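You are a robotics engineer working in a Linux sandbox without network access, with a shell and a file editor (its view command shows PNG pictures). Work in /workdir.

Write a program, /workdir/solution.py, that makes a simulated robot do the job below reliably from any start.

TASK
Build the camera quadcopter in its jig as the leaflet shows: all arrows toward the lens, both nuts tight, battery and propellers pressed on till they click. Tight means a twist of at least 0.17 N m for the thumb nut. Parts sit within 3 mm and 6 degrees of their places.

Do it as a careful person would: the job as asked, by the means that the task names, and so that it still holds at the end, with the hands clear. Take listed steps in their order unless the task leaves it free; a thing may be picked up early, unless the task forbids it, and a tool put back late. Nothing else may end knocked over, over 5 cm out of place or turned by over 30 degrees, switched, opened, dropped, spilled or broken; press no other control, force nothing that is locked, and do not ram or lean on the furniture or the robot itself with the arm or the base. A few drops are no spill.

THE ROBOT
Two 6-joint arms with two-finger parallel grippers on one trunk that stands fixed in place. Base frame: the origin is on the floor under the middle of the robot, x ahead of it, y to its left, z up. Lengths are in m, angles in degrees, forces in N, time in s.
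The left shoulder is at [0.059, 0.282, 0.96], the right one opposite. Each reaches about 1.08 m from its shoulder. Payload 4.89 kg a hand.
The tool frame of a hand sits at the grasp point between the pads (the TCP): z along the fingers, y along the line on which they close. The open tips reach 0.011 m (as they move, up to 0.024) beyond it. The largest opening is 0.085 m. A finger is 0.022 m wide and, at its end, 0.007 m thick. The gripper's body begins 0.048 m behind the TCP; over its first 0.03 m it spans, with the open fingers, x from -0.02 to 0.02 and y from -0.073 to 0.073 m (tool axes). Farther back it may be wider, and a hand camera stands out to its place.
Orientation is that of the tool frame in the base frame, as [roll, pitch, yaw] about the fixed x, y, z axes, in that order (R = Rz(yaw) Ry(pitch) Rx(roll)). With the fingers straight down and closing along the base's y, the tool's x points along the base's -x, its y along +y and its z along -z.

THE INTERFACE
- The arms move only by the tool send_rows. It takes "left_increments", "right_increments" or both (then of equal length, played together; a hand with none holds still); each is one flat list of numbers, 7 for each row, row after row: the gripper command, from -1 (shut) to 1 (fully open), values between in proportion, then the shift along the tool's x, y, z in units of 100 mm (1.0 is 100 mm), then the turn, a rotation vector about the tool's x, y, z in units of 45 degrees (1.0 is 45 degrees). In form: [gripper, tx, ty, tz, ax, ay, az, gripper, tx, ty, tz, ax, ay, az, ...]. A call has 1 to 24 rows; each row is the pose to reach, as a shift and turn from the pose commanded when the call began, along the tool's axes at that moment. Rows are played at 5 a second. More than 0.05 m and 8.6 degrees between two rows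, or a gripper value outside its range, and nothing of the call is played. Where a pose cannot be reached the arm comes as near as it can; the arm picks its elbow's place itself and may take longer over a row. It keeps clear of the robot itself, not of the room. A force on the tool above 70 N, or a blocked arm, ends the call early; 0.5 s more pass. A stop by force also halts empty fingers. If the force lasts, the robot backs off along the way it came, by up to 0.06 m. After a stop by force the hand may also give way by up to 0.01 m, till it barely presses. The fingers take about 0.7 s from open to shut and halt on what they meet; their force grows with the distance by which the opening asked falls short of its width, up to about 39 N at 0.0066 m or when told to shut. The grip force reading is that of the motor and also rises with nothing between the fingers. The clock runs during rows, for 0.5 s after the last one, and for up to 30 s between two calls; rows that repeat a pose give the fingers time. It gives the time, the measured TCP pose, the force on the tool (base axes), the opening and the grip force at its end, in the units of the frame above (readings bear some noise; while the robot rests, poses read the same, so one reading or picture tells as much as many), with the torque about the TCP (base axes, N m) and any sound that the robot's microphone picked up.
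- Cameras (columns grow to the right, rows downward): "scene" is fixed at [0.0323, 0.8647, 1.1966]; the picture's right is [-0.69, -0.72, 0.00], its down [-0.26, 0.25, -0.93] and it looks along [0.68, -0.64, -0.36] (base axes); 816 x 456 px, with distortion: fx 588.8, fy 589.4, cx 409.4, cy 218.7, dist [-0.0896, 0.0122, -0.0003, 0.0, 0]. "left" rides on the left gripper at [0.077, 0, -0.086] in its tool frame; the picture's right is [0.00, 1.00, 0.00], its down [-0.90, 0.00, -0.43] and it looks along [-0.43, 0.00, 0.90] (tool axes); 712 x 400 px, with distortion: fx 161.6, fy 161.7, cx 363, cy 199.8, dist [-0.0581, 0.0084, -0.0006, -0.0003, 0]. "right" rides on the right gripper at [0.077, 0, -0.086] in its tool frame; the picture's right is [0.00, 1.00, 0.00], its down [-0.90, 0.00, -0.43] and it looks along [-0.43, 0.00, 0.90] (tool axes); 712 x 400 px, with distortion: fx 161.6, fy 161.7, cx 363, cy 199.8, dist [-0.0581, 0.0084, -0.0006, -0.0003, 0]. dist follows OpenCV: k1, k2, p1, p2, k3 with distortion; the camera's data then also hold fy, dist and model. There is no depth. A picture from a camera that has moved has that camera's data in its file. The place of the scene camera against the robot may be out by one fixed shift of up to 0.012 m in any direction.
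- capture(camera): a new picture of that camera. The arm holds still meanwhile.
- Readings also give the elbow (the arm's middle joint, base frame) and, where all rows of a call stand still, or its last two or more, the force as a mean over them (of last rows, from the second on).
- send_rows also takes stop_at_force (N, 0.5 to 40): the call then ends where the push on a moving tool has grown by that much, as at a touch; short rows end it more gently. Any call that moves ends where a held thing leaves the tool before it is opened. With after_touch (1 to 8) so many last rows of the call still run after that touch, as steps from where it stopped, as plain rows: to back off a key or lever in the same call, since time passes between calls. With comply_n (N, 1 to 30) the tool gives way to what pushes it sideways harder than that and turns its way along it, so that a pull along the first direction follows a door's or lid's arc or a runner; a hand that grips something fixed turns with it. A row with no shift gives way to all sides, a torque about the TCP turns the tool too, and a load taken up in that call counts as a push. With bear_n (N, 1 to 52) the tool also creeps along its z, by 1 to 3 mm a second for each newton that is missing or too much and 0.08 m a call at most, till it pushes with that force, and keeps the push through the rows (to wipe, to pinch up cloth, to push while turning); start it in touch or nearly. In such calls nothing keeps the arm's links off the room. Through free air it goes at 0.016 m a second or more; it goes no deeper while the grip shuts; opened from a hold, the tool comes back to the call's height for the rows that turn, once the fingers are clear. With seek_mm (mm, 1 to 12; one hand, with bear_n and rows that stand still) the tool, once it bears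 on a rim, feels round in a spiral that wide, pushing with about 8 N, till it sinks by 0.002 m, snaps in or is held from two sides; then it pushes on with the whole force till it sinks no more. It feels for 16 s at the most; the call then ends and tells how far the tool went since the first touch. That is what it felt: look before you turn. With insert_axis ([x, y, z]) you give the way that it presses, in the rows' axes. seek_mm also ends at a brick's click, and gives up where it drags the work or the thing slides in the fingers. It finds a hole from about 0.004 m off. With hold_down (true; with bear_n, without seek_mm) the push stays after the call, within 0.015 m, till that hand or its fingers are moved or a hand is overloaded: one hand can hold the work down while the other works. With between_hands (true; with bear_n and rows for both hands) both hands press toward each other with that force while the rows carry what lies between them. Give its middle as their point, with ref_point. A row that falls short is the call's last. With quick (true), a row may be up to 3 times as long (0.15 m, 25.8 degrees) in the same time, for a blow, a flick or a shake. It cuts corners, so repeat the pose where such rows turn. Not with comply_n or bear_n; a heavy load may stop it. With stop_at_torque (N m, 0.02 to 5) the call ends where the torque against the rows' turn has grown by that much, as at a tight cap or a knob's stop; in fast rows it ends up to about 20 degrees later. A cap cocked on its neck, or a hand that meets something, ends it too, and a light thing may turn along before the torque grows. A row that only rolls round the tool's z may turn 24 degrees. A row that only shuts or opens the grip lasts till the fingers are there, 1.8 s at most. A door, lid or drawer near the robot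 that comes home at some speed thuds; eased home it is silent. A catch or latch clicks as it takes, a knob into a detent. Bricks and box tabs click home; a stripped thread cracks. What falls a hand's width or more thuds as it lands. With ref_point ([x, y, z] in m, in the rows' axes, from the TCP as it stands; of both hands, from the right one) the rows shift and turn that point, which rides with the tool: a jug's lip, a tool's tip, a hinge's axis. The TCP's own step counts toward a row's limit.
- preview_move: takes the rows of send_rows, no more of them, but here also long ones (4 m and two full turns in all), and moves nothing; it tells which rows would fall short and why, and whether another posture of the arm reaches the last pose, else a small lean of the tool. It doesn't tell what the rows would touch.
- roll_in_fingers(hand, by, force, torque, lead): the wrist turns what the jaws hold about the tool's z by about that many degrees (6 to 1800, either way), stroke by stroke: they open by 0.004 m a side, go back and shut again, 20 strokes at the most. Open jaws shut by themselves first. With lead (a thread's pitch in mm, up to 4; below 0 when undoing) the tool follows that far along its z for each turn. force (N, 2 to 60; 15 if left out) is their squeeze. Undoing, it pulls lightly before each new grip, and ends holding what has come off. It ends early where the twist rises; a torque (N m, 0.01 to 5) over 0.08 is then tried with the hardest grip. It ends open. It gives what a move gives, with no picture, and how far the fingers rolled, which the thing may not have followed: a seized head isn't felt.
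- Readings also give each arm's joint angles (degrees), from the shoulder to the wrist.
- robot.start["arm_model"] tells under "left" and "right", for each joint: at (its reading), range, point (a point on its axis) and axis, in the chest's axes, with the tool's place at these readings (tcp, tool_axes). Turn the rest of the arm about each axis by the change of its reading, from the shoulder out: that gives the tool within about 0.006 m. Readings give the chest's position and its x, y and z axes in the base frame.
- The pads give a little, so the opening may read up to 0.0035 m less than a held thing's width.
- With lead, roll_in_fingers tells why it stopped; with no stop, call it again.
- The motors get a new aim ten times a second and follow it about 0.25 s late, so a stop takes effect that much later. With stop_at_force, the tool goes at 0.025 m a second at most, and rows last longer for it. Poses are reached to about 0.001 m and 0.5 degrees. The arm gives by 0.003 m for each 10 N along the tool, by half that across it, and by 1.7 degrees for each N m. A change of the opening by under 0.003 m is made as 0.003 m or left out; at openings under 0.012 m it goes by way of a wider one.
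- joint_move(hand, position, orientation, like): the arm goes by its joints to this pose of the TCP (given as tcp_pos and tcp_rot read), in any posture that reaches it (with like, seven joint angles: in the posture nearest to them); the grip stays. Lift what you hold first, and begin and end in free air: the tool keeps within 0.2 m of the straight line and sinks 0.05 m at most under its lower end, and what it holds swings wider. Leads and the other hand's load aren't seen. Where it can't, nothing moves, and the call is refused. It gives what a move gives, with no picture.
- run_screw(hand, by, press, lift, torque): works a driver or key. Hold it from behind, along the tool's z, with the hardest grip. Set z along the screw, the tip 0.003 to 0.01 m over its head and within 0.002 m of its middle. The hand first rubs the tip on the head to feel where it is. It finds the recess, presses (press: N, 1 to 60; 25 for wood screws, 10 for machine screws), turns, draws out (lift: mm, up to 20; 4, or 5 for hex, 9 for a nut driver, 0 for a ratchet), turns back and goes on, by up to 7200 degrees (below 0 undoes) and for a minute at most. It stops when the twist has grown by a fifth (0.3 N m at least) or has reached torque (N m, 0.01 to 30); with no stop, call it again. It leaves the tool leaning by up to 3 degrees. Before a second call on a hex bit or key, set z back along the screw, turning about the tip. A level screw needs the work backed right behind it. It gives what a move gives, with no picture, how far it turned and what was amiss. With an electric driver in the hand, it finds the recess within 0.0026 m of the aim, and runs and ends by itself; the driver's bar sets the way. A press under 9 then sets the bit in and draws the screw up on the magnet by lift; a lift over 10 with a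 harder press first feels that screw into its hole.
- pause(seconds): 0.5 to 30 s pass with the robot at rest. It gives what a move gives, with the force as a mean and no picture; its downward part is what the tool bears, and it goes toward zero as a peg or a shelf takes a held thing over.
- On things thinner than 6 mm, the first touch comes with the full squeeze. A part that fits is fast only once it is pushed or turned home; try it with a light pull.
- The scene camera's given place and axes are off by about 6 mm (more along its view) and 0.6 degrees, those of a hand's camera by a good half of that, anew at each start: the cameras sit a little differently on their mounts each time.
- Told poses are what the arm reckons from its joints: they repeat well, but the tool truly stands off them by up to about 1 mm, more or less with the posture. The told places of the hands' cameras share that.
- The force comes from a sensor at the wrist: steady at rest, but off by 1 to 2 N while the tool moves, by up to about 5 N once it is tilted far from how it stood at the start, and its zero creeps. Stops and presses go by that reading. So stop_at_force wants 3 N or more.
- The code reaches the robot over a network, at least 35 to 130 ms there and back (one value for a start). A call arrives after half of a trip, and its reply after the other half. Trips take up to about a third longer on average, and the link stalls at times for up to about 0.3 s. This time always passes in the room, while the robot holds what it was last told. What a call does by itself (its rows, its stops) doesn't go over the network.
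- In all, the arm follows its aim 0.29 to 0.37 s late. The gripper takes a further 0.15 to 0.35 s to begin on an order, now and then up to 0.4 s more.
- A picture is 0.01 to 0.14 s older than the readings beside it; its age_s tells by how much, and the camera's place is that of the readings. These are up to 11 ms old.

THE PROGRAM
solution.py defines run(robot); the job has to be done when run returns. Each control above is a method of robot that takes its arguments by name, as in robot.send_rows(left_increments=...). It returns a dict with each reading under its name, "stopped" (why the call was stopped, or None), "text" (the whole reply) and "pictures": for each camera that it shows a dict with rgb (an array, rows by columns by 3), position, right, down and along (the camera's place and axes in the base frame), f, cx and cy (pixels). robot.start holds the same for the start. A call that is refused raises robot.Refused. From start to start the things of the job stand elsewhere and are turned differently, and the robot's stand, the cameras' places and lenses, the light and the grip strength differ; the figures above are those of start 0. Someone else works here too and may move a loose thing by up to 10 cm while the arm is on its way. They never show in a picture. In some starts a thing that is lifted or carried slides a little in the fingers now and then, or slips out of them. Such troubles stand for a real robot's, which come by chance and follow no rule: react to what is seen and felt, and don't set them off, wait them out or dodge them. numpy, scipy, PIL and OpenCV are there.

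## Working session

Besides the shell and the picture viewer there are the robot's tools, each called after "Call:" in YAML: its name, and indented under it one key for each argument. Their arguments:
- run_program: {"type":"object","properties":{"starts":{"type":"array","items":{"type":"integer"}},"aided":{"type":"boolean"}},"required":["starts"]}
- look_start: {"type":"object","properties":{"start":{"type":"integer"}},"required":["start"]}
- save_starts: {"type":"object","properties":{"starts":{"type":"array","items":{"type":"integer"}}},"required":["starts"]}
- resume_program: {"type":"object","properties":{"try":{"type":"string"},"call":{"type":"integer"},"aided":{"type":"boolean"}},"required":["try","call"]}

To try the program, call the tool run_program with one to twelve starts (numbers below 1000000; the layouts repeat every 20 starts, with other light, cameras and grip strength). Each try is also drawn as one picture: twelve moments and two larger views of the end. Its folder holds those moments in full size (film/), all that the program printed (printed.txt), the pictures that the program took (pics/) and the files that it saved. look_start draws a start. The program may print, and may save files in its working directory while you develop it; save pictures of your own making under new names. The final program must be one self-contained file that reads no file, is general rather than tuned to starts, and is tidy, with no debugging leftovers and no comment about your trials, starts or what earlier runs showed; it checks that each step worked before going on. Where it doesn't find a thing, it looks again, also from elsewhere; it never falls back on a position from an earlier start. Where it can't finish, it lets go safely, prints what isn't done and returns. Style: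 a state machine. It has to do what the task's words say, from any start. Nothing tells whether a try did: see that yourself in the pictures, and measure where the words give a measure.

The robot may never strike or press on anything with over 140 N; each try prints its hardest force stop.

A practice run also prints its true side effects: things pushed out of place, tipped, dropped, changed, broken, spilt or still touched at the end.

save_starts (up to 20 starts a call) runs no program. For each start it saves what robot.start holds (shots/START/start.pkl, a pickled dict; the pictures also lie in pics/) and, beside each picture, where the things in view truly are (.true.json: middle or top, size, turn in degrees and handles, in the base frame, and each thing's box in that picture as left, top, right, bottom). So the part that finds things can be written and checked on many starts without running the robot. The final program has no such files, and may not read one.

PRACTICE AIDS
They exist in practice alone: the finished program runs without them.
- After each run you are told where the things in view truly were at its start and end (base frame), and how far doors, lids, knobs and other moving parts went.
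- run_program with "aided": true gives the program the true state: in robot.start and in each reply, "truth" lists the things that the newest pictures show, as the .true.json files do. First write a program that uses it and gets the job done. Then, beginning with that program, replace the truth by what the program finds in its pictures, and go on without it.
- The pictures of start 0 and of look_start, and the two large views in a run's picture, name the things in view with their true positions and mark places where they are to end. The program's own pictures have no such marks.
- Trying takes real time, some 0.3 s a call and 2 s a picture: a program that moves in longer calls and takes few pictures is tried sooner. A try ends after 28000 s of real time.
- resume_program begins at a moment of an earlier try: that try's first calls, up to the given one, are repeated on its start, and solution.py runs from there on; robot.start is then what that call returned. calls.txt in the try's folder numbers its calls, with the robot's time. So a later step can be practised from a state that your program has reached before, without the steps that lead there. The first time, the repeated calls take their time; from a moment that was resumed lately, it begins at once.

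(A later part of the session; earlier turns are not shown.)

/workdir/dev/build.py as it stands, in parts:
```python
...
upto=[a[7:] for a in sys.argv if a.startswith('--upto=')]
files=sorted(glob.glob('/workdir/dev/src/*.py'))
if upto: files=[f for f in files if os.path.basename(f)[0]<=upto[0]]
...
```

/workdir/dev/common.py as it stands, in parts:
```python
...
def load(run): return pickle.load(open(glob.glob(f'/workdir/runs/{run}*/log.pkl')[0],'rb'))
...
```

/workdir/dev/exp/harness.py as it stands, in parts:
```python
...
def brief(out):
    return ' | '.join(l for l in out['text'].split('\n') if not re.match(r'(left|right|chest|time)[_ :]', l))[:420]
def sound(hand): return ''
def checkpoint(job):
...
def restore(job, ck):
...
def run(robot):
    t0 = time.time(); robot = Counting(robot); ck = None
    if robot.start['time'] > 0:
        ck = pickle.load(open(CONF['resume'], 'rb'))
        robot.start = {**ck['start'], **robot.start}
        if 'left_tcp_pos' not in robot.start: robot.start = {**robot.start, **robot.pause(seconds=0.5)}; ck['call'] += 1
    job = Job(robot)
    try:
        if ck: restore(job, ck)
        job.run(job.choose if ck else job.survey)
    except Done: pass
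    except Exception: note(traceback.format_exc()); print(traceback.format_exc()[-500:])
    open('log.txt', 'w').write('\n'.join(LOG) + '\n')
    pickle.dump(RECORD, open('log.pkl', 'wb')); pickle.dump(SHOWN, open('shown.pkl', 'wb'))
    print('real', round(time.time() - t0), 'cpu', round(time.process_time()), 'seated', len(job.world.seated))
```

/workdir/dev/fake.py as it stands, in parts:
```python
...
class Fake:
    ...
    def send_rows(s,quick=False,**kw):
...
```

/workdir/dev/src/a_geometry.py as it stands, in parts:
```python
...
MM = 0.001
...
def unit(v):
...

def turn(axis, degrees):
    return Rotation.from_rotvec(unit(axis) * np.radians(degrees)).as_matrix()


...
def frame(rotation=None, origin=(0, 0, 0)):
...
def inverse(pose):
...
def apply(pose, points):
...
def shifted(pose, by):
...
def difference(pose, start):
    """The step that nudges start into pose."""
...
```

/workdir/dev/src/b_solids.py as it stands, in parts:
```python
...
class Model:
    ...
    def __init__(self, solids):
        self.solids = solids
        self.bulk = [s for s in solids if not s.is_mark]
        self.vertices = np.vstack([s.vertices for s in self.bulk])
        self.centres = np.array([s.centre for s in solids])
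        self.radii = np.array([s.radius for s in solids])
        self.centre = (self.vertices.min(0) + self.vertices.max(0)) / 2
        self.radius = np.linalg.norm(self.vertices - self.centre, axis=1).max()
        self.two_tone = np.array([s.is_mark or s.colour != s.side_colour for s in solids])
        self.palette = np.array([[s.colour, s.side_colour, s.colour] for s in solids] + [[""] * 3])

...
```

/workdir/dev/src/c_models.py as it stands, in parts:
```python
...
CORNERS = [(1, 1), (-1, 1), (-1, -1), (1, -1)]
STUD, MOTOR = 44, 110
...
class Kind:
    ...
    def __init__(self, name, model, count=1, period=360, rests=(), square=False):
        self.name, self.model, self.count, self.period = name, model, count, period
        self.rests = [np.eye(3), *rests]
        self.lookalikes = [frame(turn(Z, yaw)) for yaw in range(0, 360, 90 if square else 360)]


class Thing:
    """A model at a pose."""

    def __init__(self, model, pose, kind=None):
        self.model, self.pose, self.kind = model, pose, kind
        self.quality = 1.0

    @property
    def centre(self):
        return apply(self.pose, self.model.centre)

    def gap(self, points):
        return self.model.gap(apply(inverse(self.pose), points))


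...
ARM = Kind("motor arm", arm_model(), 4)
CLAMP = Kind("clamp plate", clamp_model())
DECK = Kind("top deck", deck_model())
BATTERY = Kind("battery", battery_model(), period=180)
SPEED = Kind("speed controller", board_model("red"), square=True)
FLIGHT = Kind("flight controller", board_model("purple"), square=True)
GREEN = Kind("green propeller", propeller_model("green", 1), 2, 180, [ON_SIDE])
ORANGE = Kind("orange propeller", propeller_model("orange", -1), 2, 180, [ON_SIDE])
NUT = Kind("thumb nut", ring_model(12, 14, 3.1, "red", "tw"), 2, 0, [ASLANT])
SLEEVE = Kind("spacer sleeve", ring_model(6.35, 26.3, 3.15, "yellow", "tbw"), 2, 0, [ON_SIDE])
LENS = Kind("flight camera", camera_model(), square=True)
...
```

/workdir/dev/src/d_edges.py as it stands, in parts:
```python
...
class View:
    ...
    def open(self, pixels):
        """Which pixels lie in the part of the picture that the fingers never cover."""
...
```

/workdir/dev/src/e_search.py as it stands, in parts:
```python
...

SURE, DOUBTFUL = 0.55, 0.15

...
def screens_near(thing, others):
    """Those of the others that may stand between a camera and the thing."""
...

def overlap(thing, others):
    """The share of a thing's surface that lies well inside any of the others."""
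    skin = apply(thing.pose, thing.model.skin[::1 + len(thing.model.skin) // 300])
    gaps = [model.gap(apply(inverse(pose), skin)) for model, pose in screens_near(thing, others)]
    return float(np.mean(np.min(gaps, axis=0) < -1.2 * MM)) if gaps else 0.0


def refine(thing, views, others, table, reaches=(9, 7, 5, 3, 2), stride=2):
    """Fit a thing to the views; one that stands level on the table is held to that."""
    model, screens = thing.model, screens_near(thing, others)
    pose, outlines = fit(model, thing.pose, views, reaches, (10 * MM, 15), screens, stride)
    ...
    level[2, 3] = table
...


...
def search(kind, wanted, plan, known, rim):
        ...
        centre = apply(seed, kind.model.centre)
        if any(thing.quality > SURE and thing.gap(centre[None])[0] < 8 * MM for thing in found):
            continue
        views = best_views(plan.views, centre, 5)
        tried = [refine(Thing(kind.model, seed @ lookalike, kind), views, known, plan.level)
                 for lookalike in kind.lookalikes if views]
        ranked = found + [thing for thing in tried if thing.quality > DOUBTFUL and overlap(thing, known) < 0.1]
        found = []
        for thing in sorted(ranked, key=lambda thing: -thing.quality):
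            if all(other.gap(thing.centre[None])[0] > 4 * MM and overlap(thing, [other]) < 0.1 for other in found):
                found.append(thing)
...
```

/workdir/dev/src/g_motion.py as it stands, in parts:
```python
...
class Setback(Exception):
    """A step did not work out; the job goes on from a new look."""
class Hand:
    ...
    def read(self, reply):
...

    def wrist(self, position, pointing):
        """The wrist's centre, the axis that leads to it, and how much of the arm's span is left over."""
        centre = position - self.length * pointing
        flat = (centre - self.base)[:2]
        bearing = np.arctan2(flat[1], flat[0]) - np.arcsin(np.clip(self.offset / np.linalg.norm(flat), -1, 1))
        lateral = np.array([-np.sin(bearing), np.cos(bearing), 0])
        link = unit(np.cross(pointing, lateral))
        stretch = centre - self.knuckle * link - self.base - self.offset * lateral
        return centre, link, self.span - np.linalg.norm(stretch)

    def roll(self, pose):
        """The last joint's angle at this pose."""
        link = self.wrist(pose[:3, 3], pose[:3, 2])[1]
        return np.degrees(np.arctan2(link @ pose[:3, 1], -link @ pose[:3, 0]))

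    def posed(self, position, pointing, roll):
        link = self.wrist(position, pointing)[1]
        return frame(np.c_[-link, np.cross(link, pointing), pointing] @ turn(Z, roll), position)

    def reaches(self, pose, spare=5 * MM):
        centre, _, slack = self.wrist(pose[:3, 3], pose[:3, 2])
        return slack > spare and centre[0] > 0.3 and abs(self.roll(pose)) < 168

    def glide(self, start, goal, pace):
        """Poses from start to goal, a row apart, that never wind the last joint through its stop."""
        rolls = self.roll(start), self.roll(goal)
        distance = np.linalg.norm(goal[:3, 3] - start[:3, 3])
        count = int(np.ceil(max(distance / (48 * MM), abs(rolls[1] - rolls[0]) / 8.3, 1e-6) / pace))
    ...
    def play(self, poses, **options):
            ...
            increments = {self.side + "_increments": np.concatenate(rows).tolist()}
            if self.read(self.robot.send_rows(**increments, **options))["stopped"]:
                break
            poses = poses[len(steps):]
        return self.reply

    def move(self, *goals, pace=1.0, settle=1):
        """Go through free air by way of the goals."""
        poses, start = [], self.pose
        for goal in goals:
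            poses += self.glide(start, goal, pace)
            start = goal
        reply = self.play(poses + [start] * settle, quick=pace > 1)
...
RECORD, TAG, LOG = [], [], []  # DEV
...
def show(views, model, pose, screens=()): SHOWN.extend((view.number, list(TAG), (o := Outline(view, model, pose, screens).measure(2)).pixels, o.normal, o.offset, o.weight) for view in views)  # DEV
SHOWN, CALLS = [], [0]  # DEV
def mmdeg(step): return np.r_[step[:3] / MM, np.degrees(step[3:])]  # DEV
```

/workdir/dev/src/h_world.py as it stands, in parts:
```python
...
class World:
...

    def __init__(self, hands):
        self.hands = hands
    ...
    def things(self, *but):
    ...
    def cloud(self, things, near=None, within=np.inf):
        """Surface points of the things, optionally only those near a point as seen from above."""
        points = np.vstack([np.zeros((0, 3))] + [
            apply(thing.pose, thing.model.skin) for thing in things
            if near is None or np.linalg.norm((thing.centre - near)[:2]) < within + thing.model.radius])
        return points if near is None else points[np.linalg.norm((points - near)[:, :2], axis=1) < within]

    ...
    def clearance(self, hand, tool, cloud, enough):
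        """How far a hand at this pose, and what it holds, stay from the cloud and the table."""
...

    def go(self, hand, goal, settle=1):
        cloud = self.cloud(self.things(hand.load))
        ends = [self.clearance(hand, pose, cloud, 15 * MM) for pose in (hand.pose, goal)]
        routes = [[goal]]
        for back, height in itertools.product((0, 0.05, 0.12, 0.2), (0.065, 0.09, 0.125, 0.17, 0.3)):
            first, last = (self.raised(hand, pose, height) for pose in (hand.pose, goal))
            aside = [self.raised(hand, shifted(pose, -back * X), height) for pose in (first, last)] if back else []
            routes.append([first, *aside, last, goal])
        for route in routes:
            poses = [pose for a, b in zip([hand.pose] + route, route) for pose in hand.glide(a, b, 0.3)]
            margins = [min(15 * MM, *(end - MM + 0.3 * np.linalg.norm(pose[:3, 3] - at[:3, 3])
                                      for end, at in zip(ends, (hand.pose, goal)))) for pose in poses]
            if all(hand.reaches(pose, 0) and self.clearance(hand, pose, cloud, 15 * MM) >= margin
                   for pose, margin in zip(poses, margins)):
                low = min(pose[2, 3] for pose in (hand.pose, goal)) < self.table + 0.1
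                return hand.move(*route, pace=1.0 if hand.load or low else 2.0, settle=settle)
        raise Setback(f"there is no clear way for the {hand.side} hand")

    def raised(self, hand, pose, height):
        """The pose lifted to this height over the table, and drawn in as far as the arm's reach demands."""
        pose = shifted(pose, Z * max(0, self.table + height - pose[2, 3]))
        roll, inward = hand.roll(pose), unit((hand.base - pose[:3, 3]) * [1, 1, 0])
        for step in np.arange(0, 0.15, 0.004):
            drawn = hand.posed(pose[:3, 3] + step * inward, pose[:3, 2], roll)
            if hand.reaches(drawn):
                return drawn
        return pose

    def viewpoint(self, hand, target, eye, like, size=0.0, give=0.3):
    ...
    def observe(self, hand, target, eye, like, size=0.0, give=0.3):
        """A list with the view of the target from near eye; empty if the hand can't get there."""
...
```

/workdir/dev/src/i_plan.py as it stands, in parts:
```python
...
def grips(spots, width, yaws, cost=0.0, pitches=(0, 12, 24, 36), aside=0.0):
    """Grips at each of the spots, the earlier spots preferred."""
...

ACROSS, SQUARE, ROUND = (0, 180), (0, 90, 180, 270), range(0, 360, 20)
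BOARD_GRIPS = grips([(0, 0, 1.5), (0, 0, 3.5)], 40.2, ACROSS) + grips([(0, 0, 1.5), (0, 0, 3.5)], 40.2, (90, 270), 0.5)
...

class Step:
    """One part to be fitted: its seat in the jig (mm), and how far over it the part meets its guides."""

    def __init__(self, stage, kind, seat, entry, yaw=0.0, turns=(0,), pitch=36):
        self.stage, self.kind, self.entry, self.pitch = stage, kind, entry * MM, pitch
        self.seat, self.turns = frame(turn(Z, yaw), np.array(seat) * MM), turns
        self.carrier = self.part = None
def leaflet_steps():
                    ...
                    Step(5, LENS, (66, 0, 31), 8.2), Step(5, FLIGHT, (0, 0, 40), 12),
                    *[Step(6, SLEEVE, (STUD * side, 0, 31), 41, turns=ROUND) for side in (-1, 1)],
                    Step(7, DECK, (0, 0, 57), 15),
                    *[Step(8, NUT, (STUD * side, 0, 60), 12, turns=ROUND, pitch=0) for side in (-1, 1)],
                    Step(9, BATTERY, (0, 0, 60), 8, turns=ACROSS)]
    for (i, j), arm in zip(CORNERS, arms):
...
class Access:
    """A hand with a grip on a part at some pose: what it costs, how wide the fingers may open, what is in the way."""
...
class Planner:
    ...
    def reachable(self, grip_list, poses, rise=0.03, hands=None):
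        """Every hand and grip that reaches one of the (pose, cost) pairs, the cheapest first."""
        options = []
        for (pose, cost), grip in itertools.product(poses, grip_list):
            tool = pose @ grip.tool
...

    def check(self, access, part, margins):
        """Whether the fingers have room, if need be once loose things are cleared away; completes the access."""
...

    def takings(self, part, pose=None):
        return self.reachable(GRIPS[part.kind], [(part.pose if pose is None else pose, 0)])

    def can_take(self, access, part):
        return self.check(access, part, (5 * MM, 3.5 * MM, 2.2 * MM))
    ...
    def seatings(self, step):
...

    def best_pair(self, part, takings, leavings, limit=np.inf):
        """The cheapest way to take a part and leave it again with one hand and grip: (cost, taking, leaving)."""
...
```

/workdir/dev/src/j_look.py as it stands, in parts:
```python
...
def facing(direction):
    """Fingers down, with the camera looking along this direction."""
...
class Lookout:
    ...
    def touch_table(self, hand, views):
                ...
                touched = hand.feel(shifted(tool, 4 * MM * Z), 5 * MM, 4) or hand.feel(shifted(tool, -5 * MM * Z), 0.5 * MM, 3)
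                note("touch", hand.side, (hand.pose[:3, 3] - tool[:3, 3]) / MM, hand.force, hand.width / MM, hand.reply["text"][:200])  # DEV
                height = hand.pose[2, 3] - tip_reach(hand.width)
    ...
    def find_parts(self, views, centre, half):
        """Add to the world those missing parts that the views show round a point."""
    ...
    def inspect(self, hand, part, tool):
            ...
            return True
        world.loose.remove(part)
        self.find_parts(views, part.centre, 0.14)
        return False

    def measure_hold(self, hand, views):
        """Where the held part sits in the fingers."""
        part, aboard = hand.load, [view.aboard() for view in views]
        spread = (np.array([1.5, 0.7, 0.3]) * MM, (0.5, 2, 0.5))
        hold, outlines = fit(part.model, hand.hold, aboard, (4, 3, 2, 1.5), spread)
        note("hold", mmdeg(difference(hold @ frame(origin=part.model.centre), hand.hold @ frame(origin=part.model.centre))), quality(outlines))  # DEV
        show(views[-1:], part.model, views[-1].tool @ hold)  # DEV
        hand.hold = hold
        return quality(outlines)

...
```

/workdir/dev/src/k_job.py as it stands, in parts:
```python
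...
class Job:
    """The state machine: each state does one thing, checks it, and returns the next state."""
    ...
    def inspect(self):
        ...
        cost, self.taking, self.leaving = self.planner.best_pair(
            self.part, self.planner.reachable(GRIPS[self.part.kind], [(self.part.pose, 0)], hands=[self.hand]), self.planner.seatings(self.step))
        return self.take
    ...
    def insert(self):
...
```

View /tmp/b.png

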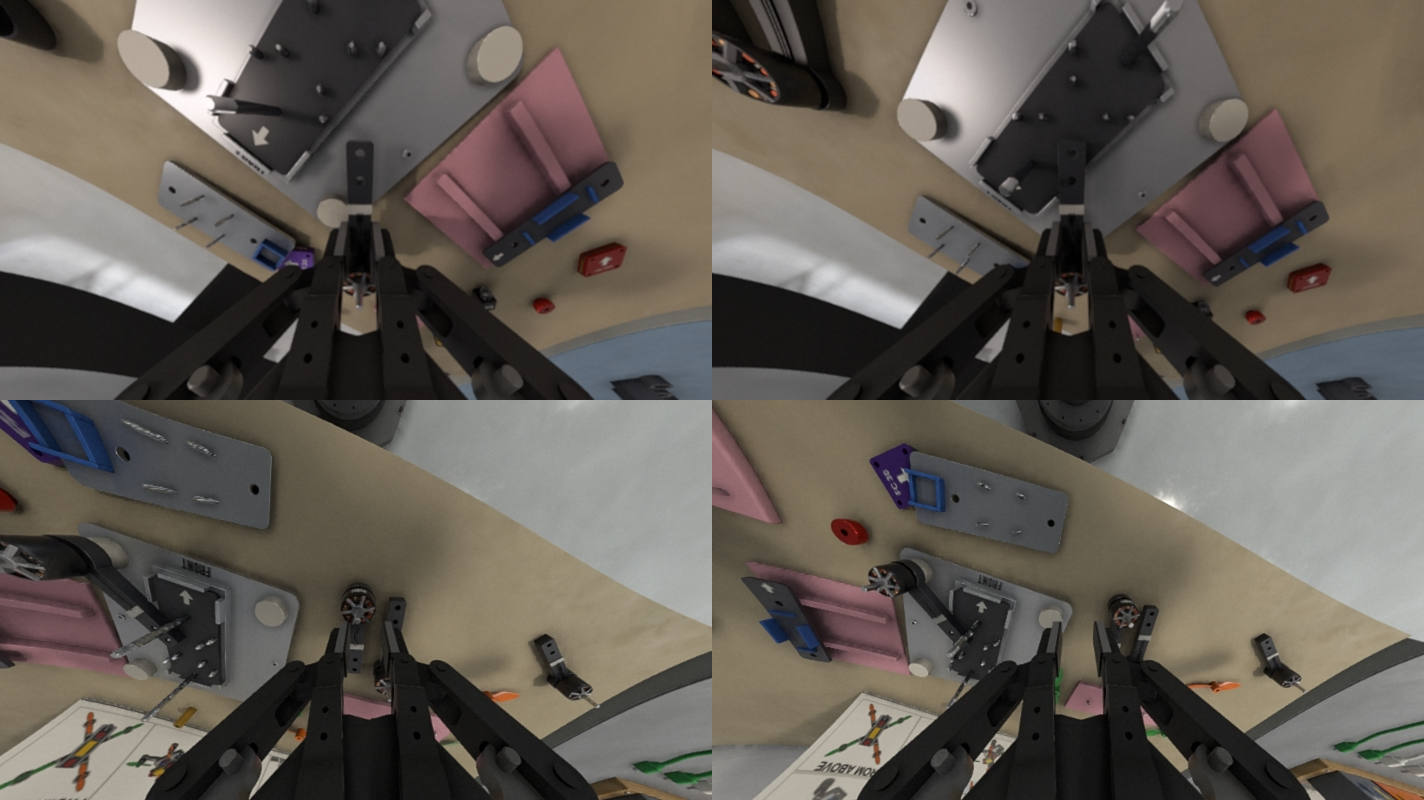

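```bash
cd /workdir; python - <<'E'
def sub(p,a,b,n=1):
    p='/workdir/dev/src/'+p; s=open(p).read(); assert s.count(a)>=1,(p,a); open(p,'w').write(s.replace(a,b))
def between(p,a,b,new):
    p='/workdir/dev/src/'+p; s=open(p).read(); i=s.index(a); j=s.index(b,i) if b else len(s); open(p,'w').write(s[:i]+new+s[j:])
open('/workdir/dev/edit.py','w').write('''def _p(p): return p if p.startswith('/') else '/workdir/dev/src/'+p
def sub(p,a,b):
    p=_p(p); s=open(p).read(); assert s.count(a)>=1,(p,a); open(p,'w').write(s.replace(a,b))
def between(p,a,b,new):
    p=_p(p); s=open(p).read(); i=s.index(a); j=s.index(b,i+1) if b else len(s); open(p,'w').write(s[:i]+new+s[j:])
''')
sub('a_geometry.py','def turn(axis, degrees):','''def cross(a, b):
    return a[..., [1, 2, 0]] * b[..., [2, 0, 1]] - a[..., [2, 0, 1]] * b[..., [1, 2, 0]]


def turn(axis, degrees):''')
between('g_motion.py','    def wrist(','    def glide(','''    def wrist(self, position, pointing):
        """The wrist's centre, the axis that leads to it, and how much of the arm's span is left over."""
        centre = position - self.length * pointing
        x, y, _ = (centre - self.base).T
        bearing = np.arctan2(y, x) - np.arcsin(np.clip(self.offset / np.hypot(x, y), -1, 1))
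        lateral = np.array([-np.sin(bearing), np.cos(bearing), 0 * bearing]).T
        link = unit(cross(pointing, lateral))
        stretch = centre - self.knuckle * link - self.base - self.offset * lateral
        return centre, link, self.span - np.linalg.norm(stretch, axis=-1)

    def posture(self, pose):
        """For a pose or a stack of them: the reach left over (below zero if there is none), and the last joint's angle."""
        centre, link, slack = self.wrist(pose[..., :3, 3], pose[..., :3, 2])
        roll = np.degrees(np.arctan2((link * pose[..., :3, 1]).sum(-1), -(link * pose[..., :3, 0]).sum(-1)))
        return np.where((centre[..., 0] > 0.3) & (abs(roll) < 168), slack, -1.0), roll

    def roll(self, pose):
        return self.posture(pose)[1]

    def reaches(self, pose, spare=5 * MM):
        return self.posture(pose)[0] > spare

    def posed(self, position, pointing, roll):
        link = self.wrist(position, pointing)[1]
        return frame(np.array([-link, cross(link, pointing), pointing]).T @ turn(Z, roll), position)

''')
sub('g_motion.py','''            if self.read(self.robot.send_rows(**increments, **options))["stopped"]:
                break
''','''            if self.read(self.robot.send_rows(**increments, **options))["stopped"]:
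                self.cmd = None  # DEV
                break
            if getattr(self, "cmd", None) is None or "bear_n" in options: self.cmd = self.pose  # DEV
            else: self.cmd = self.cmd @ steps[-1]; DRIFT.append((self.side, mmdeg(difference(self.pose, self.cmd)), mmdeg(difference(self.pose, poses[len(steps) - 1]))))  # DEV
''')
sub('g_motion.py','SHOWN, CALLS = [], [0]','SHOWN, CALLS, DRIFT = [], [0], []')
sub('/'.join(['..','exp','harness.py']),"pickle.dump(RECORD,","pickle.dump(DRIFT, open('drift.pkl', 'wb')); pickle.dump(RECORD,")
sub('../exp/harness.py',"""    return ' | '.join(l for l in out['text'].split('\\n') if not re.match(r'(left|right|chest|time)[_ :]', l))[:420]""",
"""    return ' | '.join(l for l in out['text'].split('\\n') if not re.match(r'(left|right|chest|time)[_ :]', l)).replace('the force on the tool changed by as much as was asked', 'F').replace("; the commanded pose now lies on the row's line, as far along as the tool got", '')[:420]""")
sub('j_look.py',', hand.reply["text"][:200])',')')
sub('c_models.py','''    def gap(self, points):''','''    @property
    def skin(self):
        if self.placed[0] is not self.pose:
            self.placed = self.pose, apply(self.pose, self.model.skin)
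        return self.placed[1]

    def gap(self, points):''')
sub('c_models.py','        self.quality = 1.0\n','        self.quality, self.placed = 1.0, (None, None)\n')
sub('c_models.py','''        self.lookalikes =''','''        self.spins = range(0, 360, period or 20)
        self.lookalikes =''')
between('h_world.py','        points = np.vstack([np.zeros((0, 3))] + [','        return points if near','''        points = np.vstack([np.zeros((0, 3))] + [thing.skin for thing in things if near is None
                                                 or np.linalg.norm((thing.centre - near)[:2]) < within + thing.model.radius])
''')
between('h_world.py','    def go(self','    def raised(','''    def go(self, hand, goal, settle=1):
        """Bring a hand to the goal: straight if there is room, else up, across and down."""
        cloud, start = self.cloud(self.things(hand.load)), hand.pose
        ends = [(pose[:3, 3], self.clearance(hand, pose, cloud, self.BERTH)) for pose in (start, goal)]

        def passable(a, b, upright):
            for pose in hand.glide(a, b, 0.3):
                needs = [room - MM + 0.3 * np.linalg.norm((pose[:3, 3] - at) * [1, 1, not upright]) for at, room in ends]
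                need = min(3 * MM if upright else self.BERTH, *needs)
                if not hand.reaches(pose, 0) or self.clearance(hand, pose, cloud, self.BERTH) < need:
                    return False
            return True

        def routes():
            yield [goal]
            for back, height in itertools.product((0, 0.05, 0.12, 0.2), (0.065, 0.09, 0.125, 0.17, 0.3)):
                first, last = (self.raised(hand, pose, height) for pose in (start, goal))
                aside = [self.raised(hand, shifted(pose, -back * X), height) for pose in (first, last)] if back else []
                yield [first, *aside, last, goal]

        for route in routes():
            legs = list(itertools.pairwise([start] + route))
            if all(passable(a, b, len(legs) > 1 and i in (0, len(legs) - 1)) for i, (a, b) in enumerate(legs)):
                low = min(start[2, 3], goal[2, 3]) < self.table + 0.1
                return hand.move(*route, pace=1.0 if hand.load or low else 2.0, settle=settle)
        raise Setback(f"there is no clear way for the {hand.side} hand")

''')
sub('h_world.py','''    def __init__(self, hands):''','''    BERTH = 14 * MM

    def __init__(self, hands):''')
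sub('g_motion.py','''        for goal in goals:
            poses += self.glide(start, goal, pace)
''','''        for goal in goals:
            poses += self.glide(start, goal, pace) if np.abs(goal - start).max() > 1e-6 else []
''')
between('i_plan.py','ACROSS, SQUARE','class Step','''ONE, ACROSS, SQUARE, ROUND = (0,), (0, 180), (0, 90, 180, 270), range(0, 360, 20)
BOARD_GRIPS = grips([(0, 0, 1.5), (0, 0, 3.5)], 40.2, ACROSS) + grips([(0, 0, 1.5), (0, 0, 3.5)], 40.2, (90, 270), 0.5)
HUB_GRIPS = grips([(0, 0, 1.5), (0, 0, 3.5), (0, 0, 5.5)], 14, ONE)
GRIPS = {ARM: grips([(x, 0, low) for low in (1.5, 3.5) for x in (47, 42, 80, 30, 68)], 15.8, ACROSS)
              + grips([(MOTOR, 0, 14)], 29.4, ROUND, 4),
         CLAMP: grips([(x, 0, 0.6) for x in (5, -5, 15, -15, 28, -28)], 56.2, ACROSS) + grips([(66, 0, 4)], 26.6, SQUARE, 4),
         SPEED: BOARD_GRIPS, FLIGHT: BOARD_GRIPS, GREEN: HUB_GRIPS, ORANGE: HUB_GRIPS,
         LENS: grips([(0, 0, 10), (0, 0, 13)], 19.6, ACROSS),
         SLEEVE: [grip for aside in (0, -4, 4) for grip in grips([(0, 0, 11)], 12.7, ONE, abs(aside) / 10, aside=aside)]
                 + grips([(0, 0, 8), (0, 0, 4)], 12.7, ONE, 2, (48, 60)),
         DECK: grips([(0, 0, 0.5), (6, 0, 0.5), (-6, 0, 0.5), (0, 0, 3)], 36.6, ACROSS),
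         NUT: grips([(0, 0, 8), (0, 0, 5)], 24, ONE, pitches=(0, 12, 24, 36, 44)),
         BATTERY: grips([(0, 0, 10), (8, 0, 10), (-8, 0, 10)], 29.2, ONE)}


''')
sub('i_plan.py','yaw=0.0, turns=(0,), pitch=36','yaw=0.0, turns=None, pitch=36')
sub('i_plan.py','np.array(seat) * MM), turns','np.array(seat) * MM), turns or kind.spins')
sub('i_plan.py','41, turns=ROUND)','41)'); sub('i_plan.py','12, turns=ROUND, pitch=0','12, pitch=0'); sub('i_plan.py','8, turns=ACROSS)','8)')
between('i_plan.py','        options = []\n        for (pose, cost)','    def check(','''        options, pairs = [], list(itertools.product(poses, grip_list))
        tools = np.array([pose @ grip.tool for (pose, _), grip in pairs])
        lean = np.degrees(np.arccos(np.clip(-tools[:, 2, 2], -1, 1)))
        for hand in hands or self.world.hands:
            slack, roll = hand.posture(tools)
            slack = np.minimum(slack, hand.posture(frame(origin=rise * Z) @ tools)[0])
            strain = lean / 30 + np.maximum(0, 1 - slack / 0.05) + np.maximum(0, abs(roll) - 120) / 60 + abs(roll) / 1000
            options += [Access(hand, pairs[i][1], pairs[i][0][0], pairs[i][0][1] + strain[i])
                        for i in np.flatnonzero((slack > 3 * MM) & (lean < 63))]
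        return sorted(options, key=lambda access: access.cost)

''')
between('i_plan.py','    def takings(','    def can_take','''    def takings(self, part, pose=None, hands=None):
        pose = part.pose if pose is None else pose
        return self.reachable(GRIPS[part.kind], [(pose @ frame(turn(Z, yaw)), 0) for yaw in part.kind.spins], hands=hands)

''')
between('i_plan.py','    def best_pair(',None,'''    def cheapest(self, accesses, usable, part, limit=np.inf):
        """The access that costs least once its room is counted, if any is usable below the limit."""
        best = None
        for access in accesses:
            if access.cost < limit - 0.3 and usable(access, part) and access.cost < limit:
                best, limit = access, access.cost
        return best

    def best_pair(self, part, takings, leavings):
        """The cheapest way to take a part and leave it again with one hand and grip: (cost, taking, leaving)."""
        best, groups = (np.inf, None, None), {}
        for side, accesses in enumerate((takings, leavings)):
            for access in accesses:
                groups.setdefault((access.hand, access.grip), ([], []))[side].append(access)
        pairs = [(grip.cost + ends[0][0].cost + ends[1][0].cost, grip, *ends) for (_, grip), ends in groups.items() if all(ends)]
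        for least, grip, takings, leavings in sorted(pairs, key=lambda pair: pair[0]):
            if least > best[0] - 0.3:
                break
            leaving = self.cheapest(leavings, self.can_leave, part, best[0] - grip.cost)
            taking = leaving and self.cheapest(takings, self.can_take, part, best[0] - grip.cost - leaving.cost)
            if taking:
                best = grip.cost + taking.cost + leaving.cost, taking, leaving
        return best
''')
sub('k_job.py','self.planner.reachable(GRIPS[self.part.kind], [(self.part.pose, 0)], hands=[self.hand])','self.planner.takings(self.part, hands=[self.hand])')
sub('e_search.py','SURE, DOUBTFUL = 0.55, 0.15','SURE, DOUBTFUL = 0.55, 0.3')
sub('j_look.py','''        world.loose.remove(part)
        self.find_parts(views, part.centre, 0.14)
        return False
''','''        world.loose.remove(part)
        self.look_round(hand, part.centre)
        return False

    def look_round(self, hand, centre):
        """Look for missing parts in the surroundings of a point."""
        views, centre = [], np.r_[centre[:2], self.world.table]
        like = facing(centre - hand.base)
        for i, j in CORNERS:
            spot = centre + like @ (0.06 * i, 0.06 * j, 0)
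            views += self.world.observe(hand, spot, spot + 0.2 * Z, like, 0.06)
        self.find_parts(views, centre, 0.17)
''')
E
cat > /tmp/q.py <<'E'
exec(open('/tmp/p.py').read().split("if __name__")[0])
import cProfile
exec(open('/workdir/dev/exp/harness.py').read())
from k_job import *
r=Fake(3,[]); job=Job(r); restore(job,pickle.load(open('/workdir/runs/008_start63/ck91.pkl','rb')))
P=job.planner; st=job.steps[1]; t=time.time(); S=P.seatings(st)
for p in job.world.loose:
    if p.kind is ARM:
        c,a,b=P.best_pair(p,P.takings(p),S); print(p.centre,c,a and (a.hand.side,a.cost,b.cost,[t.kind.name for t in a.blockers+b.blockers]))
print(time.time()-t)
E
python /tmp/q.py; python /tmp/p.py 3 7
```

```text
[0.476 0.213 0.761] 16.633308898008174 ('right', np.float64(16.025390863516165), np.float64(0.10791803449200806), ['motor arm', 'motor arm'])
[0.476 0.213 0.761] 16.63331049657389 ('right', np.float64(16.025392462081882), np.float64(0.10791803449200806), ['motor arm', 'motor arm'])
[0.476 0.213 0.761] 16.63330994069589 ('right', np.float64(16.025391906203883), np.float64(0.10791803449200806), ['motor arm', 'motor arm'])
11.344202280044556
3 2s  mot:1 mot:1 mot:1 mot:1 cla:1 spe:1 fli:0 fli:1 spa:0 spa:1 top:0 thu:0 thu:0 bat:0 ora:0 gre:1 ora:0 gre:1
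7 3s  mot:1 mot:3p12(p0,p0) mot:9BW mot:1 cla:1 spe:1 fli:0 fli:2p12(p12,p0) spa:1 spa:1 top:1 thu:R(p0,NOSEAT) thu:R(p24,p0) bat:1 ora:0 gre:4p24(p12,p0) ora:R(NOTAKE,p0) gre:R(NOTAKE,p0)
```

```bash
cd /workdir; python - <<'E'
import sys; sys.path.insert(0,'dev')
from edit import *
sub('b_solids.py','''        self.two_tone =''','''        self.core = np.vstack([s.centre + share * (s.vertices[::1 + len(s.vertices) // 9] - s.centre)
                               for s in self.bulk for share in (0.25, 0.65)])
        self.two_tone =''')
between('e_search.py','def overlap(','def refine','''def overlap(thing, others):
    """The share of a thing that lies inside any of the others."""
    core = apply(thing.pose, thing.model.core)
    gaps = [model.gap(apply(inverse(pose), core)) for model, pose in screens_near(thing, others)]
    return float(np.mean(np.min(gaps, axis=0) < 0)) if gaps else 0.0


''')
sub('e_search.py','''        if any(thing.quality > SURE and thing.gap(centre[None])[0] < 8 * MM for thing in found):
            continue
''','''        if any(thing.quality > SURE and np.linalg.norm((thing.centre - centre)[:2]) < 12 * MM for thing in found):
            continue
''')
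sub('e_search.py','overlap(thing, known) < 0.1]','overlap(thing, known) < 0.15]')
sub('e_search.py','''            if all(other.gap(thing.centre[None])[0] > 4 * MM and overlap(thing, [other]) < 0.1 for other in found):''','''            if overlap(thing, found) < 0.1 and all(np.linalg.norm(other.centre - thing.centre) > 11 * MM for other in found):''')
E
export OMP_NUM_THREADS=1 OPENBLAS_NUM_THREADS=1; (python dev/detect.py $(seq 40 49) > /tmp/d1.txt 2>&1 &  python dev/detect.py $(seq 50 59) > /tmp/d2.txt 2>&1; wait); cat /tmp/d1.txt /tmp/d2.txt | sed -E 's/[a-z]{3}:[,0-9]+( |$)//g' | tr '\n' ' ';  python dev/build.py dev/exp/harness.py dev/exp/x1.py
```

```text
40 6s  41 8s  42 6s ora:(e1 y3 t0/0),,  43 6s  44 9s  45 7s  46 9s spa:MISSING, fli:40(e238 y131 t15/0), 47 10s  48 7s  49 8s  50 11s fli:(e3 y-0 t1/0),  51 7s spa:,(e1 y0 t108/72),  52 8s mot:,,,(e4 y-1 t7/0), gre:,(e2 y-3 t1/0),  53 9s  54 8s  55 10s spe:(e1 y90 t0/0), gre:,(e1 y-2 t8/0),  56 7s  57 7s  58 6s  59 7s  1694 lines
```

Call:
run_program:
  starts: [63,68]

```text
start 63: the program ran to its end; ended at 887 s after 470 calls; force stops 1, the hardest at 70 N; side effects: none; picture: runs/009_start63/film.png
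truly, at the start (base frame, m): motor arm middle [0.477, 0.213, 0.762], turned -159.0 degrees; motor arm middle [0.552, 0.305, 0.762], turned 18.0 degrees; motor arm middle [0.523, 0.376, 0.762], turned -6.0 degrees; motor arm middle [0.506, 0.526, 0.762], turned 64.0 degrees; clamp plate middle [0.462, 0.09, 0.757], turned 7.0 degrees; speed controller middle [0.726, -0.267, 0.744], turned 163.0 degrees; flight controller middle [0.466, 0.008, 0.744], turned -143.0 degrees; flight camera middle [0.588, -0.202, 0.751], turned 148.0 degrees; spacer sleeve middle [0.804, 0.068, 0.753], turned 165.0 degrees; spacer sleeve middle [0.416, -0.079, 0.753], turned -32.0 degrees; top deck middle [0.688, -0.133, 0.758], turned -85.0 degrees; green propeller middle [0.743, 0.485, 0.746], turned 119.0 degrees; orange propeller middle [0.59, 0.481, 0.746], turned -73.0 degrees; green propeller middle [0.685, 0.227, 0.746], turned 13.0 degrees; orange propeller middle [0.785, 0.249, 0.746], turned -87.0 degrees; thumb nut middle [0.64, -0.303, 0.747], turned 149.0 degrees
truly, at the end (base frame, m): motor arm middle [0.579, 0.051, 0.78], turned -137.0 degrees; motor arm middle [0.679, 0.05, 0.78], turned -45.0 degrees; motor arm middle [0.679, 0.148, 0.78], turned 45.0 degrees; motor arm middle [0.58, 0.148, 0.78], turned 136.0 degrees; clamp plate middle [0.618, 0.1, 0.78], turned -90.0 degrees; speed controller middle [0.63, 0.1, 0.777], turned -90.0 degrees; flight controller middle [0.63, 0.1, 0.786], turned -90.0 degrees; flight camera middle [0.559, 0.1, 0.783], turned -90.0 degrees; spacer sleeve middle [0.674, 0.1, 0.785], turned -16.0 degrees; top deck middle [0.62, 0.1, 0.804], turned -90.0 degrees; green propeller middle [0.551, 0.177, 0.795], turned 137.0 degrees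; orange propeller middle [0.55, 0.023, 0.795], turned -139.0 degrees; green propeller middle [0.708, 0.022, 0.795], turned -43.0 degrees; orange propeller middle [0.708, 0.176, 0.795], turned 43.0 degrees; thumb nut middle [0.586, 0.1, 0.808], turned 26.0 degrees; thumb nut middle [0.674, 0.1, 0.814], turned -103.0 degrees
real 977 cpu 28 seated 18

start 68: the program ran to its end; ended at 1021 s after 478 calls; force stops 0; side effects: none; picture: runs/009_start68/film.png
truly, at the start (base frame, m): motor arm middle [0.648, 0.296, 0.762], turned -76.0 degrees; motor arm middle [0.545, 0.284, 0.762], turned 4.0 degrees; motor arm middle [0.583, 0.426, 0.762], turned 88.0 degrees; motor arm middle [0.507, 0.128, 0.762], turned 112.0 degrees; clamp plate middle [0.479, -0.088, 0.752], turned -176.0 degrees; speed controller middle [0.811, 0.09, 0.744], turned 64.0 degrees; flight controller middle [0.814, -0.282, 0.744], turned 107.0 degrees; flight camera middle [0.865, -0.066, 0.751], turned 166.0 degrees; spacer sleeve middle [0.474, 0.043, 0.753], turned 117.0 degrees; spacer sleeve middle [0.648, -0.22, 0.753], turned 57.0 degrees; top deck middle [0.714, -0.149, 0.758], turned -92.0 degrees; green propeller middle [0.82, 0.464, 0.754], turned -20.0 degrees; orange propeller middle [0.822, 0.23, 0.746], turned 172.0 degrees; green propeller middle [0.817, 0.303, 0.753], turned 173.0 degrees; orange propeller middle [0.81, 0.562, 0.746], turned 45.0 degrees; thumb nut middle [0.647, -0.286, 0.747], turned -100.0 degrees
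truly, at the end (base frame, m): motor arm middle [0.73, 0.053, 0.78], turned -43.0 degrees; motor arm middle [0.63, 0.051, 0.78], turned -136.0 degrees; motor arm middle [0.631, 0.15, 0.78], turned 133.0 degrees; motor arm middle [0.729, 0.149, 0.78], turned 45.0 degrees; clamp plate middle [0.667, 0.1, 0.78], turned -90.0 degrees; flight controller middle [0.679, 0.099, 0.786], turned -90.0 degrees; flight camera middle [0.608, 0.099, 0.783], turned -91.0 degrees; top deck middle [0.67, 0.101, 0.803], turned -90.0 degrees; green propeller middle [0.759, 0.025, 0.795], turned -41.0 degrees; orange propeller middle [0.601, 0.022, 0.795], turned -137.0 degrees; green propeller middle [0.603, 0.18, 0.795], turned 136.0 degrees; orange propeller middle [0.757, 0.177, 0.795], turned 43.0 degrees; thumb nut middle [0.636, 0.1, 0.808], turned 133.0 degrees; thumb nut middle [0.724, 0.1, 0.808], turned 46.0 degrees; yellow battery middle [0.68, 0.1, 0.815], turned 90.0 degrees; frame plate middle [0.668, 0.1, 0.783], turned -90.0 degrees
real 1193 cpu 42 seated 18
```

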